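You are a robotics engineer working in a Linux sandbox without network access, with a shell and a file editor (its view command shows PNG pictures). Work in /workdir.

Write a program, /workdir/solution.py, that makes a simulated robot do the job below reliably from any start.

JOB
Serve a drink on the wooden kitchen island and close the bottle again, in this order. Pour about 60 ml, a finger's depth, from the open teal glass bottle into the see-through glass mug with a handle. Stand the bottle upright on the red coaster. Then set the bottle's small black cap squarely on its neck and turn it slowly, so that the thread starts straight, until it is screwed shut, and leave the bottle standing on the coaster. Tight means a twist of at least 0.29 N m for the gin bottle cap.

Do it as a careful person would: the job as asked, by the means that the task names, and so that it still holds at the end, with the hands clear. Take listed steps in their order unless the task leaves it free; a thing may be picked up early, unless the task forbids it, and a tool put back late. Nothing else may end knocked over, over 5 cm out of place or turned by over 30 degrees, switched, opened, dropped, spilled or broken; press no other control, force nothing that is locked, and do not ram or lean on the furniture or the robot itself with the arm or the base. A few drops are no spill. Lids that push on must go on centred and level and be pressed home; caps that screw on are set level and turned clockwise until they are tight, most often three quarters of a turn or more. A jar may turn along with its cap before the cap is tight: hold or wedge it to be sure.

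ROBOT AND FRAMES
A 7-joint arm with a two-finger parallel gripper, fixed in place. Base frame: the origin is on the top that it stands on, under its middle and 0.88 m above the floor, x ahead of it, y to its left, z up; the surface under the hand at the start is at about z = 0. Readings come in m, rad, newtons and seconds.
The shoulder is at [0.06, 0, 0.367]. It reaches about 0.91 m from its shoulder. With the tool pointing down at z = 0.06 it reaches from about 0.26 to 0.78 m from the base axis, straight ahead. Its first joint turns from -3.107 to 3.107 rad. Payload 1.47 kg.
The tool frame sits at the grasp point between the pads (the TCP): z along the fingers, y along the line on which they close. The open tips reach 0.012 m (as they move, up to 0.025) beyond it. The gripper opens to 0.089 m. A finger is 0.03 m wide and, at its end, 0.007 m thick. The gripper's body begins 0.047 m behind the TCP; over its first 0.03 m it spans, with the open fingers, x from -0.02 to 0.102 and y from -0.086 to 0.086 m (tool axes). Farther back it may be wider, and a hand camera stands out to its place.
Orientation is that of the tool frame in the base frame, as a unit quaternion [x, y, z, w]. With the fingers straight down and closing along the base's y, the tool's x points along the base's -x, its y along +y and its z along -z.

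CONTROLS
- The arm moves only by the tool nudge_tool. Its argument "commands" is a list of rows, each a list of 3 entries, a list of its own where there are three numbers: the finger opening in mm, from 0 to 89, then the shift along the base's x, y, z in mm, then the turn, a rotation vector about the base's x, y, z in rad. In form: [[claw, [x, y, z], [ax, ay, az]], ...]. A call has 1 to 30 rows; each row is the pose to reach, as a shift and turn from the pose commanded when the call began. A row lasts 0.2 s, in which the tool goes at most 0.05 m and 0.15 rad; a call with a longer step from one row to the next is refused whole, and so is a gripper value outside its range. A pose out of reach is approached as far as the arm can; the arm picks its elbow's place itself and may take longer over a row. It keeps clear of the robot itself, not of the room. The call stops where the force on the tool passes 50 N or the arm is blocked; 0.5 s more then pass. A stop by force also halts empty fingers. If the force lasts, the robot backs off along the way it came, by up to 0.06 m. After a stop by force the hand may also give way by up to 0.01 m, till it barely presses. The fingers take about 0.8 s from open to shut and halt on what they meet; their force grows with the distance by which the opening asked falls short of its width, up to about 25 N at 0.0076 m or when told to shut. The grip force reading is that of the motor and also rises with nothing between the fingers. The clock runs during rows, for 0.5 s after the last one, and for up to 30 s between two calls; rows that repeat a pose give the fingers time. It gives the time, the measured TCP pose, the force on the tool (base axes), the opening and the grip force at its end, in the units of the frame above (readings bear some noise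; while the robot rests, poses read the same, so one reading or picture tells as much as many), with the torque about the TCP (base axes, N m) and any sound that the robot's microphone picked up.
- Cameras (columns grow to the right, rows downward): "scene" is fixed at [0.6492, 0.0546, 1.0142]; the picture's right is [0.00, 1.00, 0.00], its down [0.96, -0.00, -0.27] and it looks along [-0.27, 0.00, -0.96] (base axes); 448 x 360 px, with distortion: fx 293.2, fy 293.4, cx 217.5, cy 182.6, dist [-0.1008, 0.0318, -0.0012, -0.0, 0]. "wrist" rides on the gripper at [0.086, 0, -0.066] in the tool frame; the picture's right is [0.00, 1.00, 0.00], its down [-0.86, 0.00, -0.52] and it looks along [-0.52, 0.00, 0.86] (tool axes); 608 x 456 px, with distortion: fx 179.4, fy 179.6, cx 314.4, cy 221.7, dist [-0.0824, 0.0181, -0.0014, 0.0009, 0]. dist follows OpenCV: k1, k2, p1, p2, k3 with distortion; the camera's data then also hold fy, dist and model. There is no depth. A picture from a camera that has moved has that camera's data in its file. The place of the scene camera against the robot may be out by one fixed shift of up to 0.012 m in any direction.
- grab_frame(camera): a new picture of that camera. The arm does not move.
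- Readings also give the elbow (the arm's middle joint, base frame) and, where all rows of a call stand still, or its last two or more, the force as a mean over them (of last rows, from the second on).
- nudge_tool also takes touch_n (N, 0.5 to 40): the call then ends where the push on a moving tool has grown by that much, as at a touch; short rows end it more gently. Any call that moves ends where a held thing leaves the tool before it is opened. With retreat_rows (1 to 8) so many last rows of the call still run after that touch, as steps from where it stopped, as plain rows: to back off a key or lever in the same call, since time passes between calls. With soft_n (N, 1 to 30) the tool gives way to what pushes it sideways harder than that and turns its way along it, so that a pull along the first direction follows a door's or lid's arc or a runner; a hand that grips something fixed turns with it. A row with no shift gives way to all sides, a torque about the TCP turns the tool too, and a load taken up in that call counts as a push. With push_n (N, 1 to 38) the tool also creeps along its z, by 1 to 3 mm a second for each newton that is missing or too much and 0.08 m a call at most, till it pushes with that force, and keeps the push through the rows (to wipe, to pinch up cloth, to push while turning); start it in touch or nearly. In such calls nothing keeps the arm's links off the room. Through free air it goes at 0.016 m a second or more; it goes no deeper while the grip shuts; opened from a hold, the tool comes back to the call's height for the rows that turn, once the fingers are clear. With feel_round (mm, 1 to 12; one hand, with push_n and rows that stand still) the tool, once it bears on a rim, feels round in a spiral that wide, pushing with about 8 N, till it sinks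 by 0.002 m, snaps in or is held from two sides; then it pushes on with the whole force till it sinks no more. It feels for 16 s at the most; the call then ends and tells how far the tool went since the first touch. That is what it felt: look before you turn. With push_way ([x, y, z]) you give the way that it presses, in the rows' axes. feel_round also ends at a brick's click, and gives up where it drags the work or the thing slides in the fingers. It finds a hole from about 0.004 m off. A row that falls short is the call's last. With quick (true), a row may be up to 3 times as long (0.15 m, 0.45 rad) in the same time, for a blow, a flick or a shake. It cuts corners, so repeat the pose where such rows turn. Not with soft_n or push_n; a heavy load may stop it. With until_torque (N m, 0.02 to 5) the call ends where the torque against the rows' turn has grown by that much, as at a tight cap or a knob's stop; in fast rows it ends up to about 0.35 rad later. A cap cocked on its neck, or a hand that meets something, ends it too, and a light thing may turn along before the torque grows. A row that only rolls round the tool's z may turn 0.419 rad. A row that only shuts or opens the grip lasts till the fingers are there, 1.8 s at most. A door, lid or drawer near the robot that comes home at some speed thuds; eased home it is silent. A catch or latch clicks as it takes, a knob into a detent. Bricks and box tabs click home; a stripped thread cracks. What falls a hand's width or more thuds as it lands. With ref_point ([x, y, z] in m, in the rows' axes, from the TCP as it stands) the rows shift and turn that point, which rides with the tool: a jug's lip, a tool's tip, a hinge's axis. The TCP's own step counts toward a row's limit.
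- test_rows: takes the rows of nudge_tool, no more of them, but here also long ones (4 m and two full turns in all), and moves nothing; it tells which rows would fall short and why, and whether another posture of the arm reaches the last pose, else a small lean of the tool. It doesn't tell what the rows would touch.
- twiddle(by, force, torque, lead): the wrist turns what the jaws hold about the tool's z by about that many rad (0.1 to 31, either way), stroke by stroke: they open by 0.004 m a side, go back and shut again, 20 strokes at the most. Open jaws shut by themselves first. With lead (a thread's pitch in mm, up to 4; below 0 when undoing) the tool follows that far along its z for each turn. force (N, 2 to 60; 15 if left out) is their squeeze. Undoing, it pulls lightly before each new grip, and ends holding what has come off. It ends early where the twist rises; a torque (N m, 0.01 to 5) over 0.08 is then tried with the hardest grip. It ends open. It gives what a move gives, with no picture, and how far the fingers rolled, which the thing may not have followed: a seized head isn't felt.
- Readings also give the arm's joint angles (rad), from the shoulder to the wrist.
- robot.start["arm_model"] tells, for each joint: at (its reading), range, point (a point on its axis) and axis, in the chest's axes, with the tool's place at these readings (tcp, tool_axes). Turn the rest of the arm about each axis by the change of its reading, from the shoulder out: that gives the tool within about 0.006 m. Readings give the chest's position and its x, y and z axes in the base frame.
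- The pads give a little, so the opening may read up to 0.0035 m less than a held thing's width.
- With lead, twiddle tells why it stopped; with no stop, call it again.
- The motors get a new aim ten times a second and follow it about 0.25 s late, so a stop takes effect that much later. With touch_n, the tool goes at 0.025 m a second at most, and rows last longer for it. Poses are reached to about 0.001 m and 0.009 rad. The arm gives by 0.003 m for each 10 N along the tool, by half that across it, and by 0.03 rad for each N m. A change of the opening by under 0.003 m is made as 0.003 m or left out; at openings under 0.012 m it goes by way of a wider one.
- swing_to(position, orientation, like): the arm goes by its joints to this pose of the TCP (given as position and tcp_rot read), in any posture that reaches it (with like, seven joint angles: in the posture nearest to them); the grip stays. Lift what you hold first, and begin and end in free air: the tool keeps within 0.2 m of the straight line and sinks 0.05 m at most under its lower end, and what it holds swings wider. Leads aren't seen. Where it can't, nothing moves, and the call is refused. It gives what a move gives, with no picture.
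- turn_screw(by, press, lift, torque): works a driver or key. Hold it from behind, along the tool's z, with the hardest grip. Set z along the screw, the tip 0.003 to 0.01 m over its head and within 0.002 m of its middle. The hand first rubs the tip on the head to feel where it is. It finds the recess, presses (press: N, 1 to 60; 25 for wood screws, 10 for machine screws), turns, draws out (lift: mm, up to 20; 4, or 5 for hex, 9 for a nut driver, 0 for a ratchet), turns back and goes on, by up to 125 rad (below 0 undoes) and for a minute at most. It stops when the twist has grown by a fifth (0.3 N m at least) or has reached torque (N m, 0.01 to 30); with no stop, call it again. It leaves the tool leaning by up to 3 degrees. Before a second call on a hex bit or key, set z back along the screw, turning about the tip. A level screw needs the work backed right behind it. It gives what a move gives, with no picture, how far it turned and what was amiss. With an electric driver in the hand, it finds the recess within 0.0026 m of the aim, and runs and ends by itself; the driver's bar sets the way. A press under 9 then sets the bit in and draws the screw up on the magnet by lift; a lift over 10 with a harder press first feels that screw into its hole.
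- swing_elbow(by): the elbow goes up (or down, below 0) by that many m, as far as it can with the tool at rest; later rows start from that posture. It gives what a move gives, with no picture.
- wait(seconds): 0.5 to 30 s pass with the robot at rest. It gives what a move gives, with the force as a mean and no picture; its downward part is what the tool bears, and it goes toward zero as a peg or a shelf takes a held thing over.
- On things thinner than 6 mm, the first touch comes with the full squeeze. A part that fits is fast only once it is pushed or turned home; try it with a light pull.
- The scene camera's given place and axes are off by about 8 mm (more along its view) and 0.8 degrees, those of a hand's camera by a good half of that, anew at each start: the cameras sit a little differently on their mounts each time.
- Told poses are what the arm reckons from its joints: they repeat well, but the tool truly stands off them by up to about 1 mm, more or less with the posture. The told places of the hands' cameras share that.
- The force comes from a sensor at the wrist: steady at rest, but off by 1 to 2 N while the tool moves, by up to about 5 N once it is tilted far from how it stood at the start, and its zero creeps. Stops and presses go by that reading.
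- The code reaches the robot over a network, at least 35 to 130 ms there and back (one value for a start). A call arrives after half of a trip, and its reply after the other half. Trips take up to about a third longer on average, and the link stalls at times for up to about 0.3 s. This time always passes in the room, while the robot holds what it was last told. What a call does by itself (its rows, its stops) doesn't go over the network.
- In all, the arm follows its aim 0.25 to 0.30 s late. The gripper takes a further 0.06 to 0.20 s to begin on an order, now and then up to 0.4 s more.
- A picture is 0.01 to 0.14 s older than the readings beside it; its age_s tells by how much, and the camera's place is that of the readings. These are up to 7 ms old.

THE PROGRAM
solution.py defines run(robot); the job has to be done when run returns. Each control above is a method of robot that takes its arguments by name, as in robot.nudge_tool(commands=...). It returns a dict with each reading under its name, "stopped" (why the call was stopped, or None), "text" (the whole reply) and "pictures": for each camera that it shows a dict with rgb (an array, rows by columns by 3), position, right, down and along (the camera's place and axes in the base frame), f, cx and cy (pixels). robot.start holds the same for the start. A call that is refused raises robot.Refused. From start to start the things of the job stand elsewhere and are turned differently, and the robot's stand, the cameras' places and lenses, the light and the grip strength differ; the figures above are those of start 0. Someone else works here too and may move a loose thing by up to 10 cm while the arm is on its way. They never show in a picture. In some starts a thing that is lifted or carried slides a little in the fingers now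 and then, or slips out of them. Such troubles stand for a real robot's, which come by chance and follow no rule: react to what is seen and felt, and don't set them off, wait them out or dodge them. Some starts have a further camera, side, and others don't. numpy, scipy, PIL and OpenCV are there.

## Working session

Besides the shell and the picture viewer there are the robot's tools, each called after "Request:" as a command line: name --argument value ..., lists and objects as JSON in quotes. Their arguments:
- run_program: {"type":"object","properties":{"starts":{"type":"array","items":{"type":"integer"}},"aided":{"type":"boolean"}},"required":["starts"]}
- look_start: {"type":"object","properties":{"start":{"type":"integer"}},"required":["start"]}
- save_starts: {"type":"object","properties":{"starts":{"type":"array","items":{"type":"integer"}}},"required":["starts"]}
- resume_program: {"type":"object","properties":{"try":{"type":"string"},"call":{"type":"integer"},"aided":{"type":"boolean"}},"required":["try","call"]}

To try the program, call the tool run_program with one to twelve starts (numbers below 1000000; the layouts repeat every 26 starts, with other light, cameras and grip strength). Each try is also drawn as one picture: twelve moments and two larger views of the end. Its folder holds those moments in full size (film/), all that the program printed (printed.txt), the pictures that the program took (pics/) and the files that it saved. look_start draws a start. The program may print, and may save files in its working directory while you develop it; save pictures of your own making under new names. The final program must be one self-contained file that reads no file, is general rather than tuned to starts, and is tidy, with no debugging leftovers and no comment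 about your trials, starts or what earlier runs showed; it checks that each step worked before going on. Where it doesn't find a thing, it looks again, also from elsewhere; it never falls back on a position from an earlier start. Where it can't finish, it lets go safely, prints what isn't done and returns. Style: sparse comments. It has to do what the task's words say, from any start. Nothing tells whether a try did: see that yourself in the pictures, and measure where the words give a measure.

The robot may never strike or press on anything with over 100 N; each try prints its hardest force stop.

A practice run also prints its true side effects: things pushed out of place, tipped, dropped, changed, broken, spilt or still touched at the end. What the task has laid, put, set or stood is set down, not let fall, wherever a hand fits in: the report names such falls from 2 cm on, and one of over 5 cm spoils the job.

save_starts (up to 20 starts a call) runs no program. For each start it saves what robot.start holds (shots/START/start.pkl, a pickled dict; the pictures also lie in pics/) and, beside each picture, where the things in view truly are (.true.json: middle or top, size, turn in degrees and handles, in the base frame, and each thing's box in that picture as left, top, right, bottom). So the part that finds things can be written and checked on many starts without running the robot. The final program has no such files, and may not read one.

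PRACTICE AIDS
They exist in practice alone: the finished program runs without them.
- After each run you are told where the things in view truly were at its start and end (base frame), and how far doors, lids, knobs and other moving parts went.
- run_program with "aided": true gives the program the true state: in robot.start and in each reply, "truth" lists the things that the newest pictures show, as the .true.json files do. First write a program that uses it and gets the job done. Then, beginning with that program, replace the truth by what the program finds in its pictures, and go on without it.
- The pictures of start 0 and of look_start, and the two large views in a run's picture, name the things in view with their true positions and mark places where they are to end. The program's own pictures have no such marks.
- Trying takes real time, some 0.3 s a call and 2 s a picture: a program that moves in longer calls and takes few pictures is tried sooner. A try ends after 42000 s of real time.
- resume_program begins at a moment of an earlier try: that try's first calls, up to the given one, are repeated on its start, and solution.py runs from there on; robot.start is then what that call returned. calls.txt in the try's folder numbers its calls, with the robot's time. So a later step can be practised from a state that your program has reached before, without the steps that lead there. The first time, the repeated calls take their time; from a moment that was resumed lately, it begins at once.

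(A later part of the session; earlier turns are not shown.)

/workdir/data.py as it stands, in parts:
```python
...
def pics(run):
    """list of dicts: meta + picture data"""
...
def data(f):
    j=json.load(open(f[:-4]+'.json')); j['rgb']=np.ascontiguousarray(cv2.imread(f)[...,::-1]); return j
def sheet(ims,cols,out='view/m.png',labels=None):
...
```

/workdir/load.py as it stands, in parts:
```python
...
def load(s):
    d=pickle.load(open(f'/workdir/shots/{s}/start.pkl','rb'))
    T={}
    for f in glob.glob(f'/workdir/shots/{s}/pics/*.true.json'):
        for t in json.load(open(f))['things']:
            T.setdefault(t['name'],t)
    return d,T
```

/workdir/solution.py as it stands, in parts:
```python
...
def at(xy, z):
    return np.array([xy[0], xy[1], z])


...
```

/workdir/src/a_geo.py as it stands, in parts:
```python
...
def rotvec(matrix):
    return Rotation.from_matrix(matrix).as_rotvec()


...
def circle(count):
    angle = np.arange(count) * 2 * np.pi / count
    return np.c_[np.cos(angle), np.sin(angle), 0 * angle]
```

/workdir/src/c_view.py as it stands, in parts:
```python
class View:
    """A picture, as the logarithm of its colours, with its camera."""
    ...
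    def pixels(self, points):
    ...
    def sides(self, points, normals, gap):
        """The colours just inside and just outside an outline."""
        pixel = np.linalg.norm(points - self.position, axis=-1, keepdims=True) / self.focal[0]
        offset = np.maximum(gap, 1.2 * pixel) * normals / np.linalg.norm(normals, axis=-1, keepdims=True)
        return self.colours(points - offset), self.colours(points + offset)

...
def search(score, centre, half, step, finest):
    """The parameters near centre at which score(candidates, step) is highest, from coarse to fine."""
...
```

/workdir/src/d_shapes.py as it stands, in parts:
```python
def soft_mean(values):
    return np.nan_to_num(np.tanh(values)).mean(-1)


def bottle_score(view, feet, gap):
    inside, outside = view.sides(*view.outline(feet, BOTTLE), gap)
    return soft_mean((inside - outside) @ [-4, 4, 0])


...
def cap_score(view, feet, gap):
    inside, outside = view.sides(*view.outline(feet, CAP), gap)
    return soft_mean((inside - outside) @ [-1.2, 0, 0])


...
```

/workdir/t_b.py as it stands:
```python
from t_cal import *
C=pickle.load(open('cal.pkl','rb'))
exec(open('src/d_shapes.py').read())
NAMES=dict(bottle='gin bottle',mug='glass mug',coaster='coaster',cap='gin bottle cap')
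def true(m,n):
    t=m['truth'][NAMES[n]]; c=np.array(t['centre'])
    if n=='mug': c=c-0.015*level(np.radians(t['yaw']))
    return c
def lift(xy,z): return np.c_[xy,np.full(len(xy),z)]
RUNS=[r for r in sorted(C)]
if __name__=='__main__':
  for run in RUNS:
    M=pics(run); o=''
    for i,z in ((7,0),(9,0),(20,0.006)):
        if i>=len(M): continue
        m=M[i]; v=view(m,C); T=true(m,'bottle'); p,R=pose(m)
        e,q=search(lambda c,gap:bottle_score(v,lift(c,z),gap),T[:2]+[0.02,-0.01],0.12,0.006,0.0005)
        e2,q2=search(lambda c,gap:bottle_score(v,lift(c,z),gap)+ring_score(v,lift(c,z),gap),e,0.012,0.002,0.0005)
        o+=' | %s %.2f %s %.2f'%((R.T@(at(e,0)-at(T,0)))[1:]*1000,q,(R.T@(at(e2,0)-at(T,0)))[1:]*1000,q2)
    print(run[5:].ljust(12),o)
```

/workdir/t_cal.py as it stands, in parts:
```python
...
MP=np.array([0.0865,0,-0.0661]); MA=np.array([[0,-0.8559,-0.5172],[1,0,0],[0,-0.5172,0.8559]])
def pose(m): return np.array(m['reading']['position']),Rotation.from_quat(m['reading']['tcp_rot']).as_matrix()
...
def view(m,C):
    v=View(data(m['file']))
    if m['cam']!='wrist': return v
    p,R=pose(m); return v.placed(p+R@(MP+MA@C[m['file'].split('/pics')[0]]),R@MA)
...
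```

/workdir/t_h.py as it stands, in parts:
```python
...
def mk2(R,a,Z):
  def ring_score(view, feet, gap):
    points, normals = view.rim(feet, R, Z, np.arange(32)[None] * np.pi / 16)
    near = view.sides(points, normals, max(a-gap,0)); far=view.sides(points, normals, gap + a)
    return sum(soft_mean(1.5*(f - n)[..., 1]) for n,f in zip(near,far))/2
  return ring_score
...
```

```bash
cd /workdir && cat runs/018_start11/pics/0{28,32}_wrist.json 2>/dev/null | head -c 1500; ls runs/018_start11/pics | head -30 | tr '\n' ' '; python3 - <<'EOF'
from t_b import *
for run in RUNS[:6]:
    M=pics(run); o=[]
    for m in M:
        if m['cam']!='wrist': continue
        v=View(data(m['file'])); p,R=pose(m)
        o.append(np.r_[(R.T@(v.position-p)-MP)*1000,np.degrees(rotvec(R.T@v.axes@MA.T))])
    o=np.array(o); print(run,o.mean(0),o.std(0),np.abs(o).max(0))
import pickle
s=pickle.load(open('shots/3/start.pkl','rb')); print({k:(v if k!='rgb' else 0) for k,v in s['pictures']['wrist'].items()}); print(s.keys())
print([ (k,list(pickle.load(open(f'shots/{k}/start.pkl','rb'))['pictures'])) for k in range(0,12)])
EOF
sed -n 1,12p runs/018_start11/calls.txt
```

```text
000_scene.json 000_scene.png 000_wrist.json 000_wrist.png 001_wrist.json 001_wrist.png 004_wrist.json 004_wrist.png 006_wrist.json 006_wrist.png 009_wrist.json 009_wrist.png 010_scene.json 010_scene.png 012_wrist.json 012_wrist.png 013_scene.json 013_scene.png 017_wrist.json 017_wrist.png 018_scene.json 018_scene.png 020_wrist.json 020_wrist.png 021_scene.json 021_scene.png 030_wrist.json 030_wrist.png 035_wrist.json 035_wrist.png runs/017_start1 [-0.26  0.06 -0.28 -0.    0.02 -0.01] [0.44 0.41 0.4  0.08 0.06 0.07] [0.91 0.77 0.96 0.16 0.16 0.14]
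runs/017_start14 [ 0.17 -0.28 -0.25  0.02  0.06 -0.02] [0.45 0.49 0.38 0.07 0.08 0.06] [0.88 1.27 1.14 0.15 0.18 0.12]
runs/018_start11 [-0.13  0.38  0.03 -0.02 -0.02 -0.01] [0.3  0.43 0.24 0.08 0.05 0.07] [0.66 0.89 0.51 0.15 0.13 0.13]
runs/018_start12 [ 0.02 -0.22  0.05  0.02 -0.   -0.05] [0.56 0.43 0.22 0.05 0.09 0.06] [1.   0.89 0.45 0.13 0.17 0.16]
runs/018_start15 [-0.42  0.3   0.04  0.03  0.03 -0.06] [0.53 0.32 0.45 0.06 0.06 0.06] [1.19 0.87 1.12 0.18 0.19 0.18]
runs/018_start19 [-0.3   0.08 -0.16  0.04 -0.04 -0.02] [0.42 0.48 0.32 0.06 0.05 0.06] [0.94 0.91 0.95 0.19 0.12 0.14]
{'position': array([0.28, 0.14, 0.48]), 'right': array([-0.,  1., -0.]), 'down': array([0.86, 0.  , 0.52]), 'along': array([ 0.52, -0.  , -0.86]), 'f': 179.4, 'cx': 314.4, 'cy': 221.7, 'fy': 179.6, 'dist': array([-0.08,  0.02, -0.  ,  0.  ,  0.  ]), 'model': 'radial', 'age_s': 0.05, 'rgb': 0}
dict_keys(['stopped', 'text', 'time_s', 'position', 'tcp_rot', 'wrist_force', 'wrist_torque', 'gripper_width', 'grasp_force', 'joint angles', 'elbow', 'chest position', 'chest axes', 'pictures', 'arm_model'])
[(0, ['scene', 'wrist']), (1, ['scene', 'wrist']), (2, ['scene', 'wrist']), (3, ['scene', 'wrist']), (4, ['scene', 'wrist']), (5, ['scene', 'wrist']), (6, ['scene', 'wrist']), (7, ['scene', 'wrist']), (8, ['scene', 'wrist']), (9, ['scene', 'wrist']), (10, ['scene', 'wrist']), (11, ['scene', 'wrist'])]
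1 0.1 s grab_frame
2 1.0 s nudge_tool
3 2.4 s nudge_tool
4 2.4 s grab_frame
5 3.9 s nudge_tool
6 3.9 s grab_frame
7 6.0 s nudge_tool
8 6.0 s grab_frame
9 6.1 s grab_frame
10 8.3 s nudge_tool
11 8.4 s grab_frame
12 8.5 s grab_frame
```

```bash
cd /workdir && grep -B4 -A1 '^hops' runs/018_start11/printed.txt | cut -c1-200; cat > t_n.py <<'EOF'
from t_b import *
from t_h import mk2
import re
for Rr,a in ((0.0152,0.0012),(0.0156,0.0016)):
 rs=mk2(Rr,a,0.2167); E=[]
 for run in RUNS:
    M=pics(run)
    if len(M)<35: continue
    L=open(run+'/printed.txt').read().split('\n'); k=[i for i,l in enumerate(L) if l.startswith('sunk')][0]
    sunk=np.array(eval(re.search(r'(\[[^\]]*\])',L[k-1]).group(1)))
    o=''
    for i in (22,24,26):
        m=M[i]; v=view(m,C); T=true(m,'cap'); p,R=pose(m)
        e,q=search(lambda c,gap:cap_score(v,lift(c,0),gap),T[:2]+[0.003,0.002],0.1 if i==22 else 0.02,0.004,0.0003)
        o+=' %s %.2f'%((R.T@(at(e,0)-at(T,0)))[:2]*1000,q)
    cap=R.T@(at(e,0)-p)*[1,0,1]
    m=M[29]; v=view(m,C); p,R=pose(m); f=p+R@cap
    e2,q=search(lambda c,gap:cap_score(v,c,gap),f,[0.006,0,0.006],0.002,0.0003)
    o+=' held %s %.2f'%(R.T@(e2-f)*1000,q)
    m=M[30]; v=view(m,C); T=true(m,'bottle'); p,R=pose(m)
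    e0,q0=search(lambda c,gap:bottle_score(v,lift(c,0.006),gap),T[:2]+[0.003,0.002],0.1,0.005,0.001)
    e,q=search(lambda c,gap:rs(v,lift(c,0.006),gap),e0,0.006,0.001,0.0002)
    aim=at(e,0)-R@cap; E.append((R.T@((aim-sunk)*[1,1,0]))[:2]*1000)
    o+=' | neck %s %.2f %s %.2f  aim-sunk %s'%((e0-T[:2])*1000,q0,(e-T[:2])*1000,q,E[-1])
    print(run[5:].ljust(12),o)
 print(np.mean(E,0),np.std(E,0))
EOF
python3 t_n.py
```

```text
 #75 nudge 78.3 [0.5273, -0.0023, 0.2763] F [-0.4, -0.5, 1.6] T [0.08, 0.0, 0.03] w 0.034 q [-0.0, -0.07, -0.0, 2.34, 0.0, 0.68, -0.01]  B[0.527, -0.002, 0.127] y-126.0 t0 K[0.528, -0.002, 0.261] y-2.
 #76 nudge 79.1 [0.5271, -0.0024, 0.2807] F [-0.2, -0.4, 0.5] T [0.06, -0.01, 0.02] w 0.034 q [-0.0, -0.08, 0.0, 2.33, -0.0, 0.69, 0.0]  K[0.528, -0.002, 0.265] y-3.0 t0 in[-2, 0, 16]  
 #77 nudge 79.9 [0.5259, -0.0011, 0.2806] F [-0.3, -0.6, 0.4] T [0.09, -0.03, 0.02] w 0.034 q [-0.0, -0.08, 0.0, 2.34, -0.0, 0.69, 0.01]  K[0.527, -0.001, 0.265] y-3.0 t0 in[-2, 0, 16]  
 #78 nudge 81.9 [0.5259, -0.001, 0.2685] F [0.0, 0.0, 0.0] T [0.01, 0.0, 0.0] w 0.034 q [-0.0, -0.07, 0.0, 2.36, -0.02, 0.64, 0.02]  K[0.527, -0.001, 0.253] y-3.0 t1 in[-2, 0, 15]  
hops 1 [-0.00102542  0.00099968 -0.0084    ]
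 #79 nudge 84.0 [0.5263, -0.0015, 0.259] F [0.0, -0.7, 1.3] T [0.11, 0.0, 0.02] w 0.034 q [-0.0, -0.04, 0.0, 2.37, 0.0, 0.62, 0.0]  K[0.527, -0.002, 0.243] y-3.0 t0 in[-2, 1, 16] stopped in row 7: the
017_start1    [2.58 1.02] 0.65 [1.12 0.04] 0.58 [ 0.13 -0.4 ] 0.42 held [-2.88 -0.09  4.44] 0.55 | neck [ 5.8 12. ] 0.39 [ 1.56 14.  ] 0.04  aim-sunk [  5.3 -12.8]
017_start14   [ 2.9  -0.01] 0.66 [0.93 0.83] 0.53 [0.09 0.79] 0.42 held [-4.06 -0.12  5.67] 0.61 | neck [ 7.6 10. ] 0.58 [13.52 12.24] 0.02  aim-sunk [ 12.28 -14.21]
018_start11   [-0.31 -1.36] 0.70 [ 0.34 -0.13] 0.52 [0.11 0.15] 0.45 held [-3.17 -0.12  4.6 ] 0.65 | neck [ 7. 15.] 0.50 [ 4.84 14.36] 0.04  aim-sunk [  5.17 -13.88]
018_start15   [ 3.04 -2.04] 0.60 [ 1.95 -0.06] 0.55 [ 0.5  -0.04] 0.44 held [-0.78  0.8   3.31] 0.45 | neck [-22.  -64.6] 0.43 [-24.4 -57. ] 0.03  aim-sunk [19.15 58.54]
018_start19   [-0.64  0.27] 0.73 [ 0.34 -0.13] 0.59 [ 0.12 -0.14] 0.41 held [-3.76 -0.11  5.77] 0.60 | neck [ 6.4 10. ] 0.58 [ 0.72 10.08] 0.03  aim-sunk [ -1.29 -10.63]
018_start2    [ 0.83 -4.4 ] 0.56 [ 2.03 -0.69] 0.55 [-0.13 -0.02] 0.41 held [-5.45 -0.12  7.87] 0.59 | neck [12.4 21. ] 0.49 [10.8 15.4] 0.02  aim-sunk [ 11.23 -14.89]
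018_start23   [ 1.99 -2.77] 0.45 [ 1.25 -0.58] 0.46 [ 0.33 -0.12] 0.40 held [-1.07 -0.33  4.  ] 0.41 | neck [ 46.8 -38.8] 0.46 [ 41.56 -38.44] 0.01  aim-sunk [-12.08  55.19]
018_start5    [2.03 0.78] 0.55 [1.54 2.07] 0.50 [0.28 2.4 ] 0.41 held [-3.9  -0.11  5.94] 0.51 | neck [ 12.2 -18.2] 0.49 [ 14.76 -14.4 ] 0.01  aim-sunk [12.45 15.15]
018_start7    [ 3.13 -0.69] 0.64 [ 0.77 -0.62] 0.53 [ 0.14 -0.65] 0.44 held [-5.03 -0.14  7.68] 0.61 | neck [ 1.4 10.4] 0.53 [ 7.4 14.2] 0.02  aim-sunk [  6.35 -15.17]
018_start8    [ 3.17 -0.66] 0.66 [ 2.02 -0.58] 0.59 [ 0.79 -1.  ] 0.46 held [-3.83 -0.11  5.87] 0.56 | neck [20.  20.8] 0.35 [21.   19.96] 0.04  aim-sunk [ 23.07 -15.69]
018_start9    [ 1.74 -1.05] 0.63 [0.93 0.7 ] 0.50 [0.11 0.15] 0.42 held [-3.45 -0.1   4.93] 0.64 | neck [ 1.  12.2] 0.65 [ 2.12 14.2 ] 0.04  aim-sunk [  5.77 -13.33]
[7.95 1.66] [ 9.11 27.34]
017_start1    [2.58 1.02] 0.65 [1.12 0.04] 0.58 [ 0.13 -0.4 ] 0.42 held [-2.88 -0.09  4.44] 0.55 | neck [ 5.8 12. ] 0.39 [ 6.8  15.48] 0.03  aim-sunk [ 10.63 -13.1 ]
017_start14   [ 2.9  -0.01] 0.66 [0.93 0.83] 0.53 [0.09 0.79] 0.42 held [-4.06 -0.12  5.67] 0.61 | neck [ 7.6 10. ] 0.58 [ 8.8 12. ] 0.02  aim-sunk [  7.71 -13.44]
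018_start11   [-0.31 -1.36] 0.70 [ 0.34 -0.13] 0.52 [0.11 0.15] 0.45 held [-3.17 -0.12  4.6 ] 0.65 | neck [ 7. 15.] 0.50 [ 4.76 14.32] 0.03  aim-sunk [  5.09 -13.84]
018_start15   [ 3.04 -2.04] 0.60 [ 1.95 -0.06] 0.55 [ 0.5  -0.04] 0.44 held [-0.78  0.8   3.31] 0.45 | neck [-22.  -64.6] 0.43 [-24.24 -57.16] 0.03  aim-sunk [19.38 58.55]
018_start19   [-0.64  0.27] 0.73 [ 0.34 -0.13] 0.59 [ 0.12 -0.14] 0.41 held [-3.76 -0.11  5.77] 0.60 | neck [ 6.4 10. ] 0.58 [ 2.96 10.48] 0.03  aim-sunk [  0.82 -11.38]
018_start2    [ 0.83 -4.4 ] 0.56 [ 2.03 -0.69] 0.55 [-0.13 -0.02] 0.41 held [-5.45 -0.12  7.87] 0.59 | neck [12.4 21. ] 0.49 [10.4 15. ] 0.02  aim-sunk [ 10.82 -14.51]
018_start23   [ 1.99 -2.77] 0.45 [ 1.25 -0.58] 0.46 [ 0.33 -0.12] 0.40 held [-1.07 -0.33  4.  ] 0.41 | neck [ 46.8 -38.8] 0.46 [ 40.92 -39.44] 0.01  aim-sunk [-13.24  55.15]
018_start5    [2.03 0.78] 0.55 [1.54 2.07] 0.50 [0.28 2.4 ] 0.41 held [-3.9  -0.11  5.94] 0.51 | neck [ 12.2 -18.2] 0.49 [ 16.   -12.96] 0.01  aim-sunk [13.79 13.83]
018_start7    [ 3.13 -0.69] 0.64 [ 0.77 -0.62] 0.53 [ 0.14 -0.65] 0.44 held [-5.03 -0.14  7.68] 0.61 | neck [ 1.4 10.4] 0.53 [4.64 8.24] 0.02  aim-sunk [ 4.15 -8.99]
018_start8    [ 3.17 -0.66] 0.66 [ 2.02 -0.58] 0.59 [ 0.79 -1.  ] 0.46 held [-3.83 -0.11  5.87] 0.56 | neck [20.  20.8] 0.35 [19.92 20.96] 0.03  aim-sunk [ 22.19 -16.86]
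018_start9    [ 1.74 -1.05] 0.63 [0.93 0.7 ] 0.50 [0.11 0.15] 0.42 held [-3.45 -0.1   4.93] 0.64 | neck [ 1.  12.2] 0.65 [ 1.88 14.12] 0.03  aim-sunk [  5.52 -13.31]
[7.9  2.01] [ 9.1  27.04]
```

```bash
cd /workdir && cat > t_n.py <<'EOF'
from t_b import *
from t_h import mk2
import re
def shoulder_score(view, feet, gap):
    inside, outside = view.sides(*view.rim(feet, *BOTTLE[1], np.arange(32)[None] * np.pi / 16), gap)
    return soft_mean((inside - outside) @ [-4, 4, 0])
T_=[]
for Rr,a in ((0.0152,0.0012),(0.0156,0.0016)):
 rs=mk2(Rr,a,0.2167); E=[]
 for run in RUNS:
    M=pics(run)
    if len(M)<35: continue
    L=open(run+'/printed.txt').read().split('\n'); k=[i for i,l in enumerate(L) if l.startswith('sunk')][0]
    sunk=np.array(eval(re.search(r'(\[[^\]]*\])',L[k-1]).group(1)))
    o=''
    m=M[26]; v=view(m,C); T=true(m,'cap'); p,R=pose(m)
    e,q=search(lambda c,gap:cap_score(v,lift(c,0),gap),T[:2]+[0.003,0.002],0.02,0.004,0.0003)
    cap=R.T@(at(e,0)-p)*[1,0,1]
    m=M[30]; v=view(m,C); T=true(m,'bottle'); p,R=pose(m)
    e0,q0=search(lambda c,gap:shoulder_score(v,lift(c,0.006),gap),T[:2]+[0.003,0.002],0.1,0.004,0.0005)
    e,q=search(lambda c,gap:rs(v,lift(c,0.006),gap),e0,0.004,0.0008,0.0002)
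    aim=at(e,0)-R@cap; E.append(np.r_[(R.T@((aim-sunk)*[1,1,0]))[:2]*1000,(R.T@((at(e0,0)-R@cap-sunk)*[1,1,0]))[:2]*1000])
    o+=' | neck %s %.2f %s %.2f  aim-sunk %s'%((e0-T[:2])*1000,q0,(e-T[:2])*1000,q,E[-1])
    print(run[5:].ljust(12),o,np.round(np.arccos(-R[2,2]),2))
    u=v.pixels(at(e,0.2227)).astype(int); Z=4
    im=cv2.resize(data(m['file'])['rgb'][u[1]-50:u[1]+50,u[0]-50:u[0]+50],None,fx=Z,fy=Z,interpolation=cv2.INTER_CUBIC)
    for q in (v.pixels(at(e,0.2227)+Rr*circle(20))-u+50.5)*Z: cv2.circle(im,(int(q[0]),int(q[1])),1,(255,0,255),-1)
    T_.append(im)
 print(np.mean(E,0),np.std(E,0))
sheet(T_[:11],4)
EOF
python3 t_n.py
```

```text
017_start1    | neck [0.34 0.14] 0.68 [-1.58  0.14] 0.09  aim-sunk [-0.66  0.05  1.18  0.46] 0.2
017_start14   | neck [0.22 0.4 ] 0.60 [-0.84 -0.27] 0.09  aim-sunk [-0.31 -0.14  0.64 -0.93] 0.2
018_start11   | neck [-1.64 -0.24] 0.69 [-1.83  0.43] 0.08  aim-sunk [-1.29  0.09 -1.1   0.76] 0.2
018_start15   | neck [-1.26  0.4 ] 0.52 [0.15 0.21] 0.08  aim-sunk [-0.71 -0.46 -1.89  0.34] 0.0
018_start19   | neck [-1.38  0.02] 0.58 [-2.22  0.62] 0.13  aim-sunk [-2.68 -0.83 -1.78 -0.36] 0.2
018_start2    | neck [0.18 0.66] 0.70 [-1.22  0.34] 0.08  aim-sunk [-1.38 -0.56  0.02 -0.79] 0.2
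018_start23   | neck [-1.26  0.66] 0.45 [-1.38 -0.82] 0.08  aim-sunk [-1.9  -0.95 -0.6  -1.6 ] 0.2
018_start5    | neck [-0.1  -1.04] 0.61 [-1.03 -1.23] 0.07  aim-sunk [-1.83  0.64 -0.91  0.53] 0.2
018_start7    | neck [0.22 0.02] 0.60 [-1.58  0.69] 0.07  aim-sunk [-1.28 -0.93  0.53 -0.42] 0.2
018_start8    | neck [0.6  1.36] 0.59 [-0.71  1.04] 0.11  aim-sunk [-1.1  -0.8   0.22 -0.89] 0.2
018_start9    | neck [0.22 0.66] 0.65 [-0.94  0.34] 0.10  aim-sunk [-0.28 -0.56  0.89 -0.6 ] 0.2
[-1.22 -0.4  -0.26 -0.32] [0.69 0.48 1.01 0.71]
017_start1    | neck [0.34 0.14] 0.68 [-0.94  0.02] 0.07  aim-sunk [-0.08  0.31  1.18  0.46] 0.2
017_start14   | neck [0.22 0.4 ] 0.60 [-0.9  -0.21] 0.07  aim-sunk [-0.38 -0.2   0.64 -0.93] 0.2
018_start11   | neck [-1.64 -0.24] 0.69 [-1.    0.56] 0.08  aim-sunk [-0.48 -0.04 -1.1   0.76] 0.2
018_start15   | neck [-1.26  0.4 ] 0.52 [ 0.34 -0.37] 0.08  aim-sunk [-0.18 -0.16 -1.89  0.34] 0.0
018_start19   | neck [-1.38  0.02] 0.58 [-2.15  0.5 ] 0.10  aim-sunk [-2.6  -0.72 -1.78 -0.36] 0.2
018_start2    | neck [0.18 0.66] 0.70 [-0.94  0.34] 0.07  aim-sunk [-1.1  -0.54  0.02 -0.79] 0.2
018_start23   | neck [-1.26  0.66] 0.45 [-1.13 -0.94] 0.06  aim-sunk [-1.88 -0.67 -0.6  -1.6 ] 0.2
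018_start5    | neck [-0.1  -1.04] 0.61 [-0.97 -1.39] 0.06  aim-sunk [-1.78  0.8  -0.91  0.53] 0.2
018_start7    | neck [0.22 0.02] 0.60 [-1.58  0.62] 0.05  aim-sunk [-1.27 -0.87  0.53 -0.42] 0.2
018_start8    | neck [0.6  1.36] 0.59 [0.25 1.2 ] 0.08  aim-sunk [-0.15 -0.79  0.22 -0.89] 0.2
018_start9    | neck [0.22 0.66] 0.65 [-0.9  -0.05] 0.08  aim-sunk [-0.34 -0.18  0.89 -0.6 ] 0.2
[-0.93 -0.28 -0.26 -0.32] [0.82 0.49 1.01 0.71]
```

View /workdir/view/m.png

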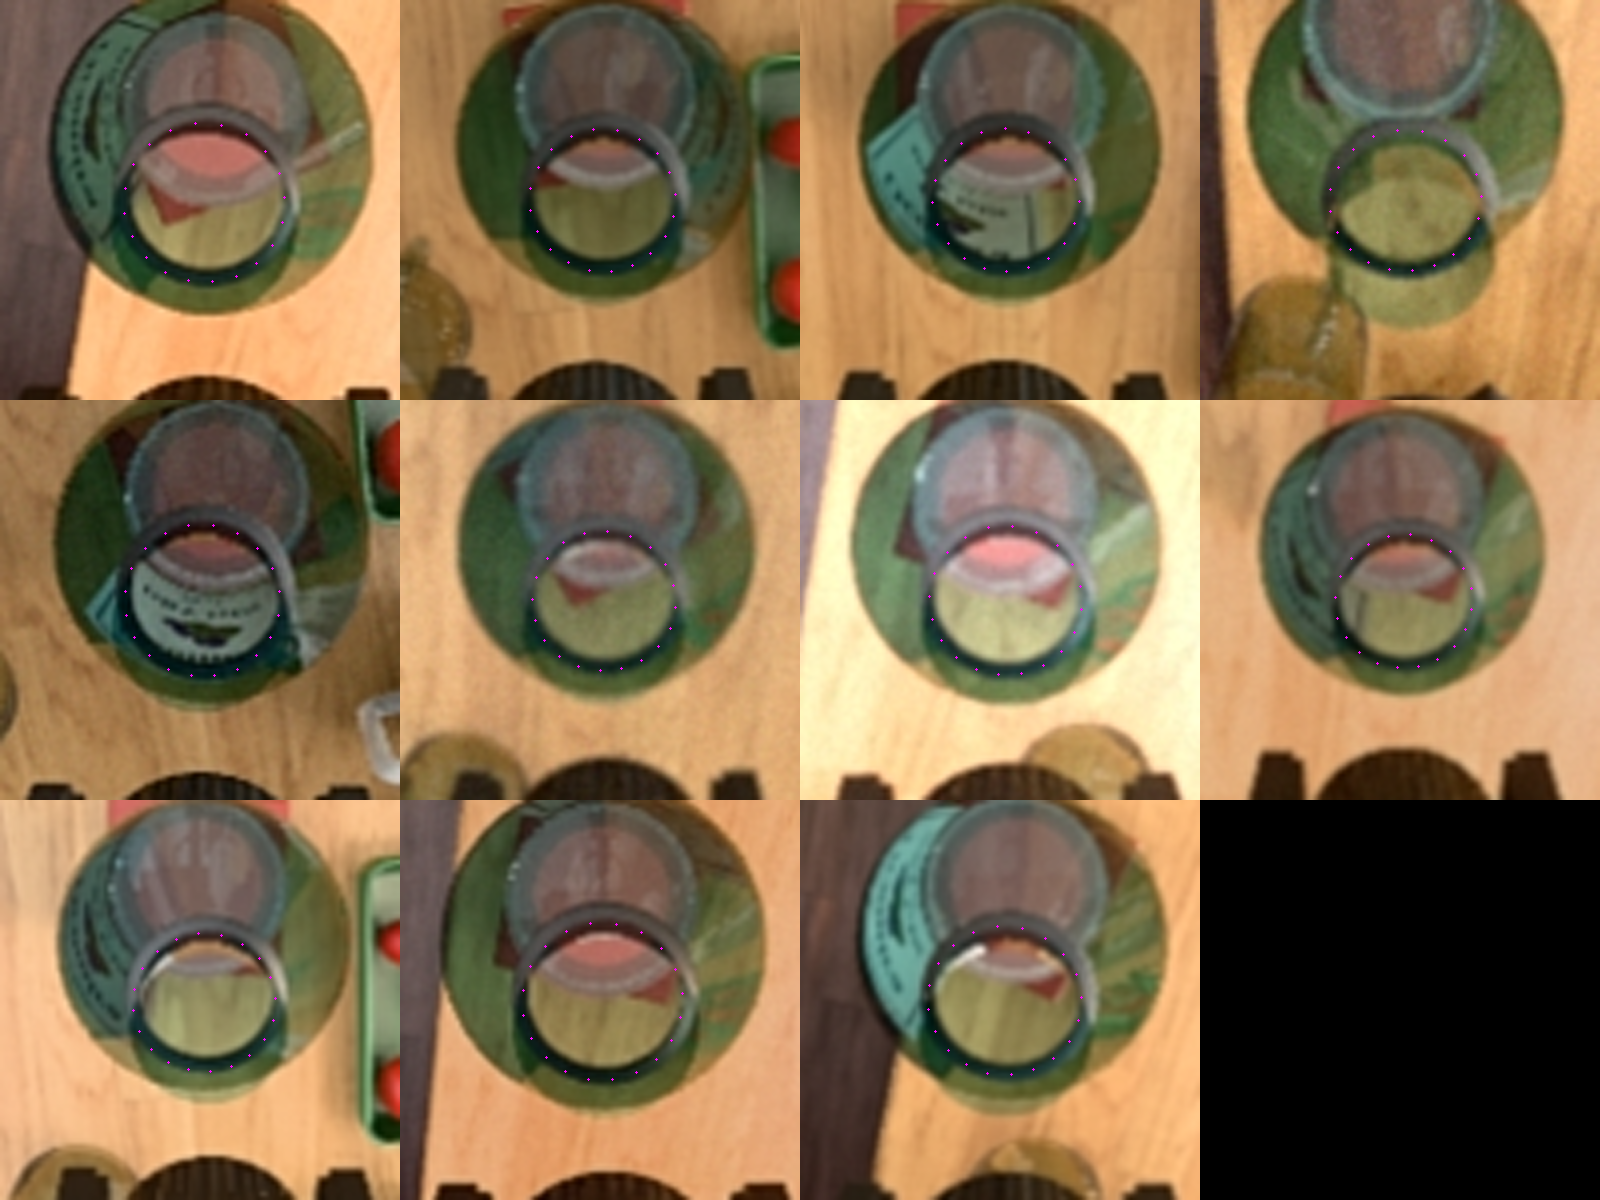

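```bash
cd /workdir && python3 - <<'EOF'
s=open('t_n.py').read()
s=s.replace("T_=[]","""T_=[]
def mk2(Rr,w,Z):
  def f(view, feet, gap):
    inside, outside = view.sides(*view.rim(feet, Rr, Z, np.arange(32)[None] * np.pi / 16), gap)
    return soft_mean((inside - outside) @ [1, 1, 0])+w*shoulder_score(view,feet,gap)
  return f""").replace("((0.0152,0.0012),(0.0156,0.0016))","((0.0138,0),(0.0133,0),(0.0135,0.7))")
open('t_n.py','w').write(s)
EOF
python3 t_n.py
```

```text
017_start1    | neck [0.34 0.14] 0.68 [-1.26 -0.18] 0.79  aim-sunk [-0.42  0.43  1.18  0.46] 0.2
017_start14   | neck [0.22 0.4 ] 0.60 [-0.9  -0.27] 0.78  aim-sunk [-0.37 -0.13  0.64 -0.93] 0.2
018_start11   | neck [-1.64 -0.24] 0.69 [-1.64  0.11] 0.75  aim-sunk [-1.1   0.41 -1.1   0.76] 0.2
018_start15   | neck [-1.26  0.4 ] 0.52 [-0.26  0.4 ] 0.54  aim-sunk [-1.15 -0.32 -1.89  0.34] 0.0
018_start19   | neck [-1.38  0.02] 0.58 [-1.7  0.5] 0.84  aim-sunk [-2.17 -0.79 -1.78 -0.36] 0.2
018_start2    | neck [0.18 0.66] 0.70 [-1.1   0.34] 0.76  aim-sunk [-1.25 -0.55  0.02 -0.79] 0.2
018_start23   | neck [-1.26  0.66] 0.45 [-1.26 -0.75] 0.74  aim-sunk [-1.79 -0.88 -0.6  -1.6 ] 0.2
018_start5    | neck [-0.1  -1.04] 0.61 [-1.03 -1.36] 0.70  aim-sunk [-1.84  0.77 -0.91  0.53] 0.2
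018_start7    | neck [0.22 0.02] 0.60 [-1.06  0.21] 0.67  aim-sunk [-0.74 -0.5   0.53 -0.42] 0.2
018_start8    | neck [0.6  1.36] 0.59 [-0.52  1.01] 0.78  aim-sunk [-0.92 -0.73  0.22 -0.89] 0.2
018_start9    | neck [0.22 0.66] 0.65 [-1.19  0.34] 0.77  aim-sunk [-0.53 -0.62  0.89 -0.6 ] 0.2
[-1.12 -0.26 -0.26 -0.32] [0.58 0.53 1.01 0.71]
017_start1    | neck [0.34 0.14] 0.68 [-1.06 -0.18] 0.76  aim-sunk [-0.24  0.47  1.18  0.46] 0.2
017_start14   | neck [0.22 0.4 ] 0.60 [-0.78 -0.4 ] 0.82  aim-sunk [-0.24 -0.02  0.64 -0.93] 0.2
018_start11   | neck [-1.64 -0.24] 0.69 [-1.64  0.11] 0.78  aim-sunk [-1.1   0.41 -1.1   0.76] 0.2
018_start15   | neck [-1.26  0.4 ] 0.52 [-0.65  0.34] 0.67  aim-sunk [-1.39 -0.02 -1.89  0.34] 0.0
018_start19   | neck [-1.38  0.02] 0.58 [-1.7   0.21] 0.87  aim-sunk [-2.12 -0.5  -1.78 -0.36] 0.2
018_start2    | neck [0.18 0.66] 0.70 [-0.97  0.34] 0.76  aim-sunk [-1.13 -0.54  0.02 -0.79] 0.2
018_start23   | neck [-1.26  0.66] 0.45 [-1.26 -0.62] 0.74  aim-sunk [-1.68 -0.94 -0.6  -1.6 ] 0.2
018_start5    | neck [-0.1  -1.04] 0.61 [-1.03 -1.36] 0.74  aim-sunk [-1.84  0.77 -0.91  0.53] 0.2
018_start7    | neck [0.22 0.02] 0.60 [-1.06  0.21] 0.78  aim-sunk [-0.74 -0.5   0.53 -0.42] 0.2
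018_start8    | neck [0.6  1.36] 0.59 [-0.33  1.04] 0.77  aim-sunk [-0.73 -0.73  0.22 -0.89] 0.2
018_start9    | neck [0.22 0.66] 0.65 [-1.06  0.18] 0.80  aim-sunk [-0.44 -0.43  0.89 -0.6 ] 0.2
[-1.06 -0.19 -0.26 -0.32] [0.62 0.52 1.01 0.71]
017_start1    | neck [0.34 0.14] 0.68 [-0.81 -0.18] 1.18  aim-sunk [0.01 0.53 1.18 0.46] 0.2
017_start14   | neck [0.22 0.4 ] 0.60 [-0.78 -0.21] 1.21  aim-sunk [-0.26 -0.21  0.64 -0.93] 0.2
018_start11   | neck [-1.64 -0.24] 0.69 [-1.64 -0.05] 1.26  aim-sunk [-1.1   0.57 -1.1   0.76] 0.2
018_start15   | neck [-1.26  0.4 ] 0.52 [-0.71  0.27] 0.99  aim-sunk [-1.4   0.07 -1.89  0.34] 0.0
018_start19   | neck [-1.38  0.02] 0.58 [-1.7   0.21] 1.29  aim-sunk [-2.12 -0.5  -1.78 -0.36] 0.2
018_start2    | neck [0.18 0.66] 0.70 [-0.81  0.46] 1.23  aim-sunk [-0.96 -0.66  0.02 -0.79] 0.2
018_start23   | neck [-1.26  0.66] 0.45 [-1.26 -0.5 ] 1.04  aim-sunk [-1.57 -1.01 -0.6  -1.6 ] 0.2
018_start5    | neck [-0.1  -1.04] 0.61 [-1.03 -1.23] 1.15  aim-sunk [-1.83  0.64 -0.91  0.53] 0.2
018_start7    | neck [0.22 0.02] 0.60 [-0.94  0.34] 1.16  aim-sunk [-0.63 -0.63  0.53 -0.42] 0.2
018_start8    | neck [0.6  1.36] 0.59 [-0.2   1.04] 1.17  aim-sunk [-0.61 -0.71  0.22 -0.89] 0.2
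018_start9    | neck [0.22 0.66] 0.65 [-1.06  0.21] 1.23  aim-sunk [-0.43 -0.46  0.89 -0.6 ] 0.2
[-0.99 -0.22 -0.26 -0.32] [0.65 0.55 1.01 0.71]
```

```bash
cd /workdir && grep -v '^$' runs/018_start12/printed.txt | tail -8 | cut -c1-330; echo; sed -n '/== pour/,/== set_cap/p' runs/018_start11/printed.txt | cut -c1-250; echo;  sed -n '/== screw_cap/,$p' runs/018_start11/printed.txt | grep -v '^$' | sed 's/ q \[[^]]*\]//' | cut -c1-220
```

```text
 #21 nudge 16.5 [0.4953, 0.1587, 0.1175] F [-0.1, -0.1, -0.1] T [0.0, 0.01, -0.05] w 0.0888 q [0.88, 1.15, -0.06, 1.46, -0.96, 1.86, 2.68]   
 #22 nudge 17.3 [0.4954, 0.1604, 0.1184] F [-0.3, 0.2, -0.5] T [-0.05, 0.0, -0.04] w 0.0888 q [0.88, 1.14, -0.06, 1.46, -0.97, 1.85, 2.68]   
 #23 nudge 20.1 [0.5059, 0.1059, 0.1179] F [0.2, 0.0, -0.3] T [-0.02, 0.01, -0.09] w 0.0888 q [0.8, 1.08, -0.07, 1.61, -1.02, 1.77, 2.72]   
 #24 nudge 21.8 [0.506, 0.1054, 0.1181] F [-1.63, -0.17, 0.47] T [-0.19, 0.12, -0.15] w 0.0824 q [0.8, 1.08, -0.07, 1.61, -1.02, 1.77, 2.72]  B[0.507, 0.106, 0.122] y-26.0 t0 in[4, -1, 0]  
 #25 nudge 23.8 [0.506, 0.1056, 0.1376] F [0.3, 0.4, -6.4] T [0.05, 0.02, -0.12] w 0.0821 q [0.81, 1.01, -0.07, 1.66, -1.03, 1.77, 2.71]  B[0.506, 0.107, 0.128] y-27.0 t0 in[-10, 0, -1]  
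== pour
 #27 nudge 26.0 [0.506, 0.1062, 0.2257] F [-1.4, 0.5, 0.1] T [0.04, 0.0, 0.06] w 0.0313 q [0.83, 0.79, -0.09, 1.78, -1.05, 1.82, 2.61]  B[0.505, 0.109, 0.122] y-31.0 t0 stopped in row 5: the held thing left the tool; the commanded pose is  
Not done: the arm fell short of a move

== pour
 #28 nudge 26.9 [0.7719, 0.1057, 0.2697] F [-1.8, 2.3, -7.0] T [0.0, 0.02, -0.03] w 0.0803 q [0.59, 0.9, -0.19, 1.45, -1.68, 1.25, 2.39]  B[0.772, 0.106, 0.274] y-92.0 t0 in[4, 0, 0]  
 #29 nudge 32.5 [0.3077, 0.2445, 0.2406] F [-1.9, 2.5, -10.9] T [-0.52, 0.29, 0.5] w 0.0803 q [0.74, 1.04, 0.04, 1.21, 0.02, 2.46, 2.3]  B[0.31, 0.242, 0.243] y-170.0 t51 in[4, 0, 0]  
 #33 nudge 34.5 [0.2465, 0.2175, 0.2397] F [-2.4, 3.0, -11.5] T [-0.48, 0.51, 0.58] w 0.0803 q [0.68, 0.79, -0.04, 1.68, 0.27, 2.23, 2.37]  B[0.247, 0.218, 0.239] y174.0 t52 in[-1, 0, -1]  
 #34 nudge 36.0 [0.2478, 0.2178, 0.1646] F [-2.4, 2.9, -11.2] T [-0.46, 0.46, 0.54] w 0.0803 q [0.69, 0.98, -0.04, 1.6, 0.25, 2.13, 2.35]  B[0.248, 0.219, 0.164] y174.0 t51 in[-1, 0, -1]  
 #37 nudge 38.1 [0.2477, 0.2169, 0.2704] F [-2.1, 2.8, -10.9] T [-0.46, 0.41, 0.51] w 0.0803 q [0.69, 0.73, -0.06, 1.68, 0.27, 2.29, 2.38]  B[0.247, 0.221, 0.266] y174.0 t52 in[-6, -1, -1]  
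== stand_bottle
 #38 nudge 42.4 [0.5065, 0.1097, 0.2699] F [-2.3, 2.9, -8.0] T [-0.14, -0.02, 0.27] w 0.0803 q [0.84, 0.7, -0.1, 1.78, -1.04, 1.87, 2.54]  B[0.506, 0.111, 0.264] y-126.0 t2 in[-6, 0, -1]  
 #42 nudge 45.8 [0.5242, 0.0099, 0.1481] F [-1.7, 2.8, -8.0] T [-0.12, -0.01, 0.18] w 0.0803 q [0.69, 0.91, -0.14, 1.85, -1.14, 1.63, 2.75]  B[0.524, 0.01, 0.131] y-125.0 t6 in[-17, 0, 0]  
 #43 nudge 46.6 [0.5244, 0.01, 0.1466] F [-1.9, 3.5, -4.7] T [-0.01, 0.02, 0.17] w 0.0803 q [0.69, 0.92, -0.14, 1.84, -1.13, 1.64, 2.75]  B[0.524, 0.01, 0.13] y-126.0 t6 in[-17, 0, 0]  
 #44 nudge 47.6 [0.5246, 0.0096, 0.1466] F [-1.8, 3.0, -5.2] T [-0.11, -0.01, 0.19] w 0.0803 q [0.69, 0.92, -0.14, 1.84, -1.13, 1.63, 2.74]  B[0.525, 0.01, 0.13] y-126.0 t6 in[-17, 0, 0] stopped in row 2: the force on the tool changed by as much as w
 #45 nudge 48.8 [0.5245, 0.0096, 0.1466] F [-1.67, 2.84, -1.68] T [-0.12, -0.01, 0.2] w 0.0888 q [0.69, 0.92, -0.14, 1.84, -1.13, 1.63, 2.75]  B[0.527, -0.002, 0.128] y-126.0 t0 in[-19, 0, 12]  
 #46 nudge 50.7 [0.5141, 0.0692, 0.1466] F [-2.2, 2.9, -1.2] T [-0.18, -0.03, 0.25] w 0.0888 q [0.76, 0.97, -0.1, 1.72, -1.05, 1.73, 2.71]   
 #47 nudge 51.9 [0.4959, 0.1763, 0.1337] F [-1.9, 3.0, -1.0] T [-0.14, -0.02, 0.21] w 0.0888 q [0.9, 1.15, -0.06, 1.39, -0.94, 1.91, 2.64]   
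 #50 nudge 53.8 [0.4953, 0.1768, 0.3595] F [-2.2, 2.8, -1.6] T [-0.24, -0.04, 0.25] w 0.0888 q [0.93, 0.65, -0.07, 1.6, -1.06, 2.08, 2.37]   
== set_cap

== screw_cap
 #82 nudge 87.6 [0.5266, -0.0018, 0.3] F [-0.9, -0.1, 0.0] T [0.02, -0.13, 0.01] w 0.0551   
 #84 nudge 90.0 [0.5265, -0.0014, 0.2998] F [0.0, -0.6, 0.2] T [0.09, 0.01, 0.0] w 0.0551   
 #85 nudge 90.8 [0.5261, -0.001, 0.2852] F [-0.4, -0.2, 0.3] T [0.04, -0.07, 0.01] w 0.0551   
 #87 nudge 91.7 [0.5269, -0.0017, 0.2571] F [-0.9, -0.4, 0.3] T [0.05, -0.13, 0.0] w 0.0551   
 #88 nudge 93.3 [0.5268, -0.0017, 0.2573] F [-0.42, -0.12, 0.46] T [0.01, -0.09, -0.01] w 0.034   
 #89 nudge 95.1 [0.5274, -0.0017, 0.2573] F [-1.3, -0.11, 4.74] T [0.04, 0.03, -0.01] w 0.034   
 #90 nudge 101.3 [0.5271, -0.0018, 0.2563] F [0.3, -0.7, 4.8] T [0.08, 0.07, 0.01] w 0.034  B[0.527, -0.002, 0.127] y-127.0 t0 K[0.527, -0.002, 0.243] y-82.0 t0 in[0, 0, 13]  
 #91 nudge 105.9 [0.5272, -0.0022, 0.2547] F [0.3, 0.1, 3.4] T [0.03, 0.08, 0.03] w 0.034  B[0.527, -0.002, 0.127] y-129.0 t0 K[0.527, -0.002, 0.241] y164.0 t0 in[0, 0, 14]  
 #92 nudge 110.5 [0.5274, -0.0023, 0.2542] F [-0.4, -0.2, 5.2] T [0.06, -0.02, 0.07] w 0.034  B[0.527, -0.002, 0.127] y-162.0 t0 C[0.524, 0.011, 0.003] y87.0 t0 K[0.527, -0.002, 0.241] y73.0 t0 in[0, 0, 13]  
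drop 0.0030999999999999917
 #93 nudge 112.8 [0.5274, -0.0025, 0.2541] F [-0.15, -0.18, 0.45] T [0.06, -0.02, 0.0] w 0.0888   
== tighten
 #94 nudge 115.6 [0.5265, -0.0016, 0.2516] F [0.0, -0.1, 0.7] T [0.03, -0.01, 0.01] w 0.0888   
 #95 nudge 116.6 [0.5266, -0.0017, 0.2205] F [0.0, -0.5, 0.2] T [0.09, -0.01, 0.0] w 0.0888   
 #96 nudge 119.0 [0.5269, -0.0016, 0.2063] F [-1.0, -0.6, 1.2] T [0.09, -0.12, 0.01] w 0.0888  B[0.528, -0.002, 0.127] y-162.0 t0 K[0.528, -0.002, 0.241] y73.0 t0 in[0, 1, -35] stopped in row 9: the force on the tool cha
palm [ 0.5269 -0.0016  0.2063]
 #97 nudge 120.2 [0.527, -0.0016, 0.2059] F [-1.2, 0.4, 12.8] T [0.01, -0.04, 0.0] w 0.0888  B[0.528, -0.003, 0.127] y-162.0 t0 K[0.528, -0.003, 0.241] y73.0 t0 in[-1, 1, -35]  
 #98 nudge 121.5 [0.5275, -0.0015, 0.2056] F [-3.5, 0.2, 27.0] T [0.02, -0.2, 0.0] w 0.0888  K[0.528, -0.003, 0.24] y73.0 t0 in[-1, 1, -34]  
 #99 nudge 122.7 [0.5278, -0.0013, 0.2054] F [-3.0, -0.2, 36.5] T [-0.02, -0.07, 0.0] w 0.0888  C[0.525, 0.011, 0.003] y88.0 t0 K[0.529, -0.003, 0.24] y73.0 t0 in[-1, 2, -35]  
 #100 nudge 123.9 [0.5276, -0.0014, 0.2053] F [-1.7, 0.3, 36.8] T [-0.07, -0.14, 0.0] w 0.0888  B[0.529, -0.003, 0.127] y-162.0 t0  
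 #101 nudge 125.1 [0.5272, -0.0014, 0.2054] F [0.5, 0.2, 36.0] T [-0.03, -0.08, 0.01] w 0.0888  B[0.528, -0.003, 0.127] y-162.0 t0 K[0.528, -0.003, 0.24] y73.0 t0 in[-2, 1, -35]  
 #102 nudge 126.3 [0.5271, -0.001, 0.2054] F [1.0, -0.6, 35.9] T [-0.05, -0.01, 0.22] w 0.0888  B[0.528, -0.003, 0.127] y-163.0 t0 C[0.525, 0.011, 0.003] y87.0 t0 K[0.528, -0.003, 0.24] y65.0 t0 in[-2, 1, -35]  
 #103 nudge 127.5 [0.5271, -0.0015, 0.2053] F [0.4, 0.0, 36.1] T [0.08, -0.07, 0.28] w 0.0888  B[0.528, -0.003, 0.127] y-164.0 t0 K[0.528, -0.003, 0.24] y57.0 t0 in[-1, 1, -35]  
 #104 nudge 128.8 [0.5266, -0.0012, 0.2053] F [0.5, -1.3, 36.5] T [0.07, 0.06, 0.32] w 0.0888  B[0.527, -0.003, 0.127] y-168.0 t0 C[0.524, 0.011, 0.003] y87.0 t0 K[0.527, -0.003, 0.24] y49.0 t0 in[-1, 1, -35]  
 #105 nudge 130.0 [0.5264, -0.0009, 0.2053] F [-1.1, -0.1, 36.7] T [-0.01, -0.1, 0.35] w 0.0888  B[0.527, -0.003, 0.127] y-172.0 t0 K[0.527, -0.003, 0.24] y41.0 t0 in[-1, 2, -35]  
 #106 nudge 131.8 [0.5261, -0.0015, 0.2062] F [-0.1, 0.0, 1.1] T [0.04, -0.06, 0.01] w 0.0888  B[0.527, -0.003, 0.127] y-173.0 t0 C[0.524, 0.011, 0.003] y86.0 t0 K[0.526, -0.003, 0.24] y40.0 t0 in[-1, 1, -34]  
 #107 nudge 133.6 [0.5262, -0.0016, 0.3201] F [-0.5, -0.5, 0.0] T [0.08, -0.06, 0.0] w 0.0888  K[0.527, -0.003, 0.24] y40.0 t0  
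```

```bash
cd /workdir && for r in runs/01[78]*; do echo $r $(grep -B2 '== pour' $r/printed.txt | grep -o 'F \[[^]]*\]\| w [0-9.]*' | tr '\n' ' ') "| cap" $(grep -A3 'w 0.03[0-9]' $r/printed.txt | sed -n '/K\[/p' | grep -o ' w 0.03[0-9]*' | head -1); done; grep -h -o 'grasp_force[^,]*' -r runs/00[4-9]*/printed.txt | sort | uniq -c | sort -rn | head
```

```text
runs/017_start1 F [-0.27, 0.07, 0.19] w 0.0813 F [-0.1, 0.2, -6.7] w 0.0813 | cap w 0.034
runs/017_start14 F [-2.22, -0.17, -1.46] w 0.083 F [-3.4, -0.6, -8.3] w 0.083 | cap w 0.034
runs/018_start11 F [-1.79, 1.79, -0.55] w 0.0803 F [-1.6, 2.3, -7.7] w 0.0803 | cap w 0.034
runs/018_start12 F [-1.63, -0.17, 0.47] w 0.0824 F [0.3, 0.4, -6.4] w 0.0821 | cap
runs/018_start15 F [0.14, -0.09, 0.19] w 0.0821 F [-0.1, -0.1, -6.9] w 0.0821 | cap w 0.0341
runs/018_start19 F [-0.36, 0.5, 0.2] w 0.0825 F [-0.5, 0.1, -6.7] w 0.0825 | cap w 0.0341
runs/018_start2 F [-0.31, 0.38, 0.52] w 0.0829 F [-0.6, 0.2, -6.6] w 0.0829 | cap w 0.0339
runs/018_start20 | cap
runs/018_start23 F [0.16, 0.0, 0.13] w 0.0828 F [0.2, 0.0, -6.9] w 0.0828 | cap w 0.0343
runs/018_start4 F [-0.15, 0.3, 0.12] w 0.0809 F [-0.6, -0.5, -7.1] w 0.0809 | cap
runs/018_start5 F [-0.55, 0.32, 0.06] w 0.0808 F [0.2, 0.0, -7.1] w 0.0808 | cap w 0.0339
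runs/018_start7 F [-1.26, 0.03, 1.83] w 0.0824 F [0.4, 0.4, -5.2] w 0.0824 | cap w 0.034
runs/018_start8 F [-0.33, 0.47, 0.12] w 0.0824 F [-0.5, 0.2, -7.1] w 0.0824 | cap w 0.034
runs/018_start9 F [-0.93, 0.31, 0.09] w 0.0804 F [-0.3, 0.3, -6.8] w 0.0804 | cap w 0.034
      4 grasp_force: 0.1
      4 grasp_force: 0.0
      1 grasp_force: 25.6
      1 grasp_force: 21.6
      1 grasp_force'
```

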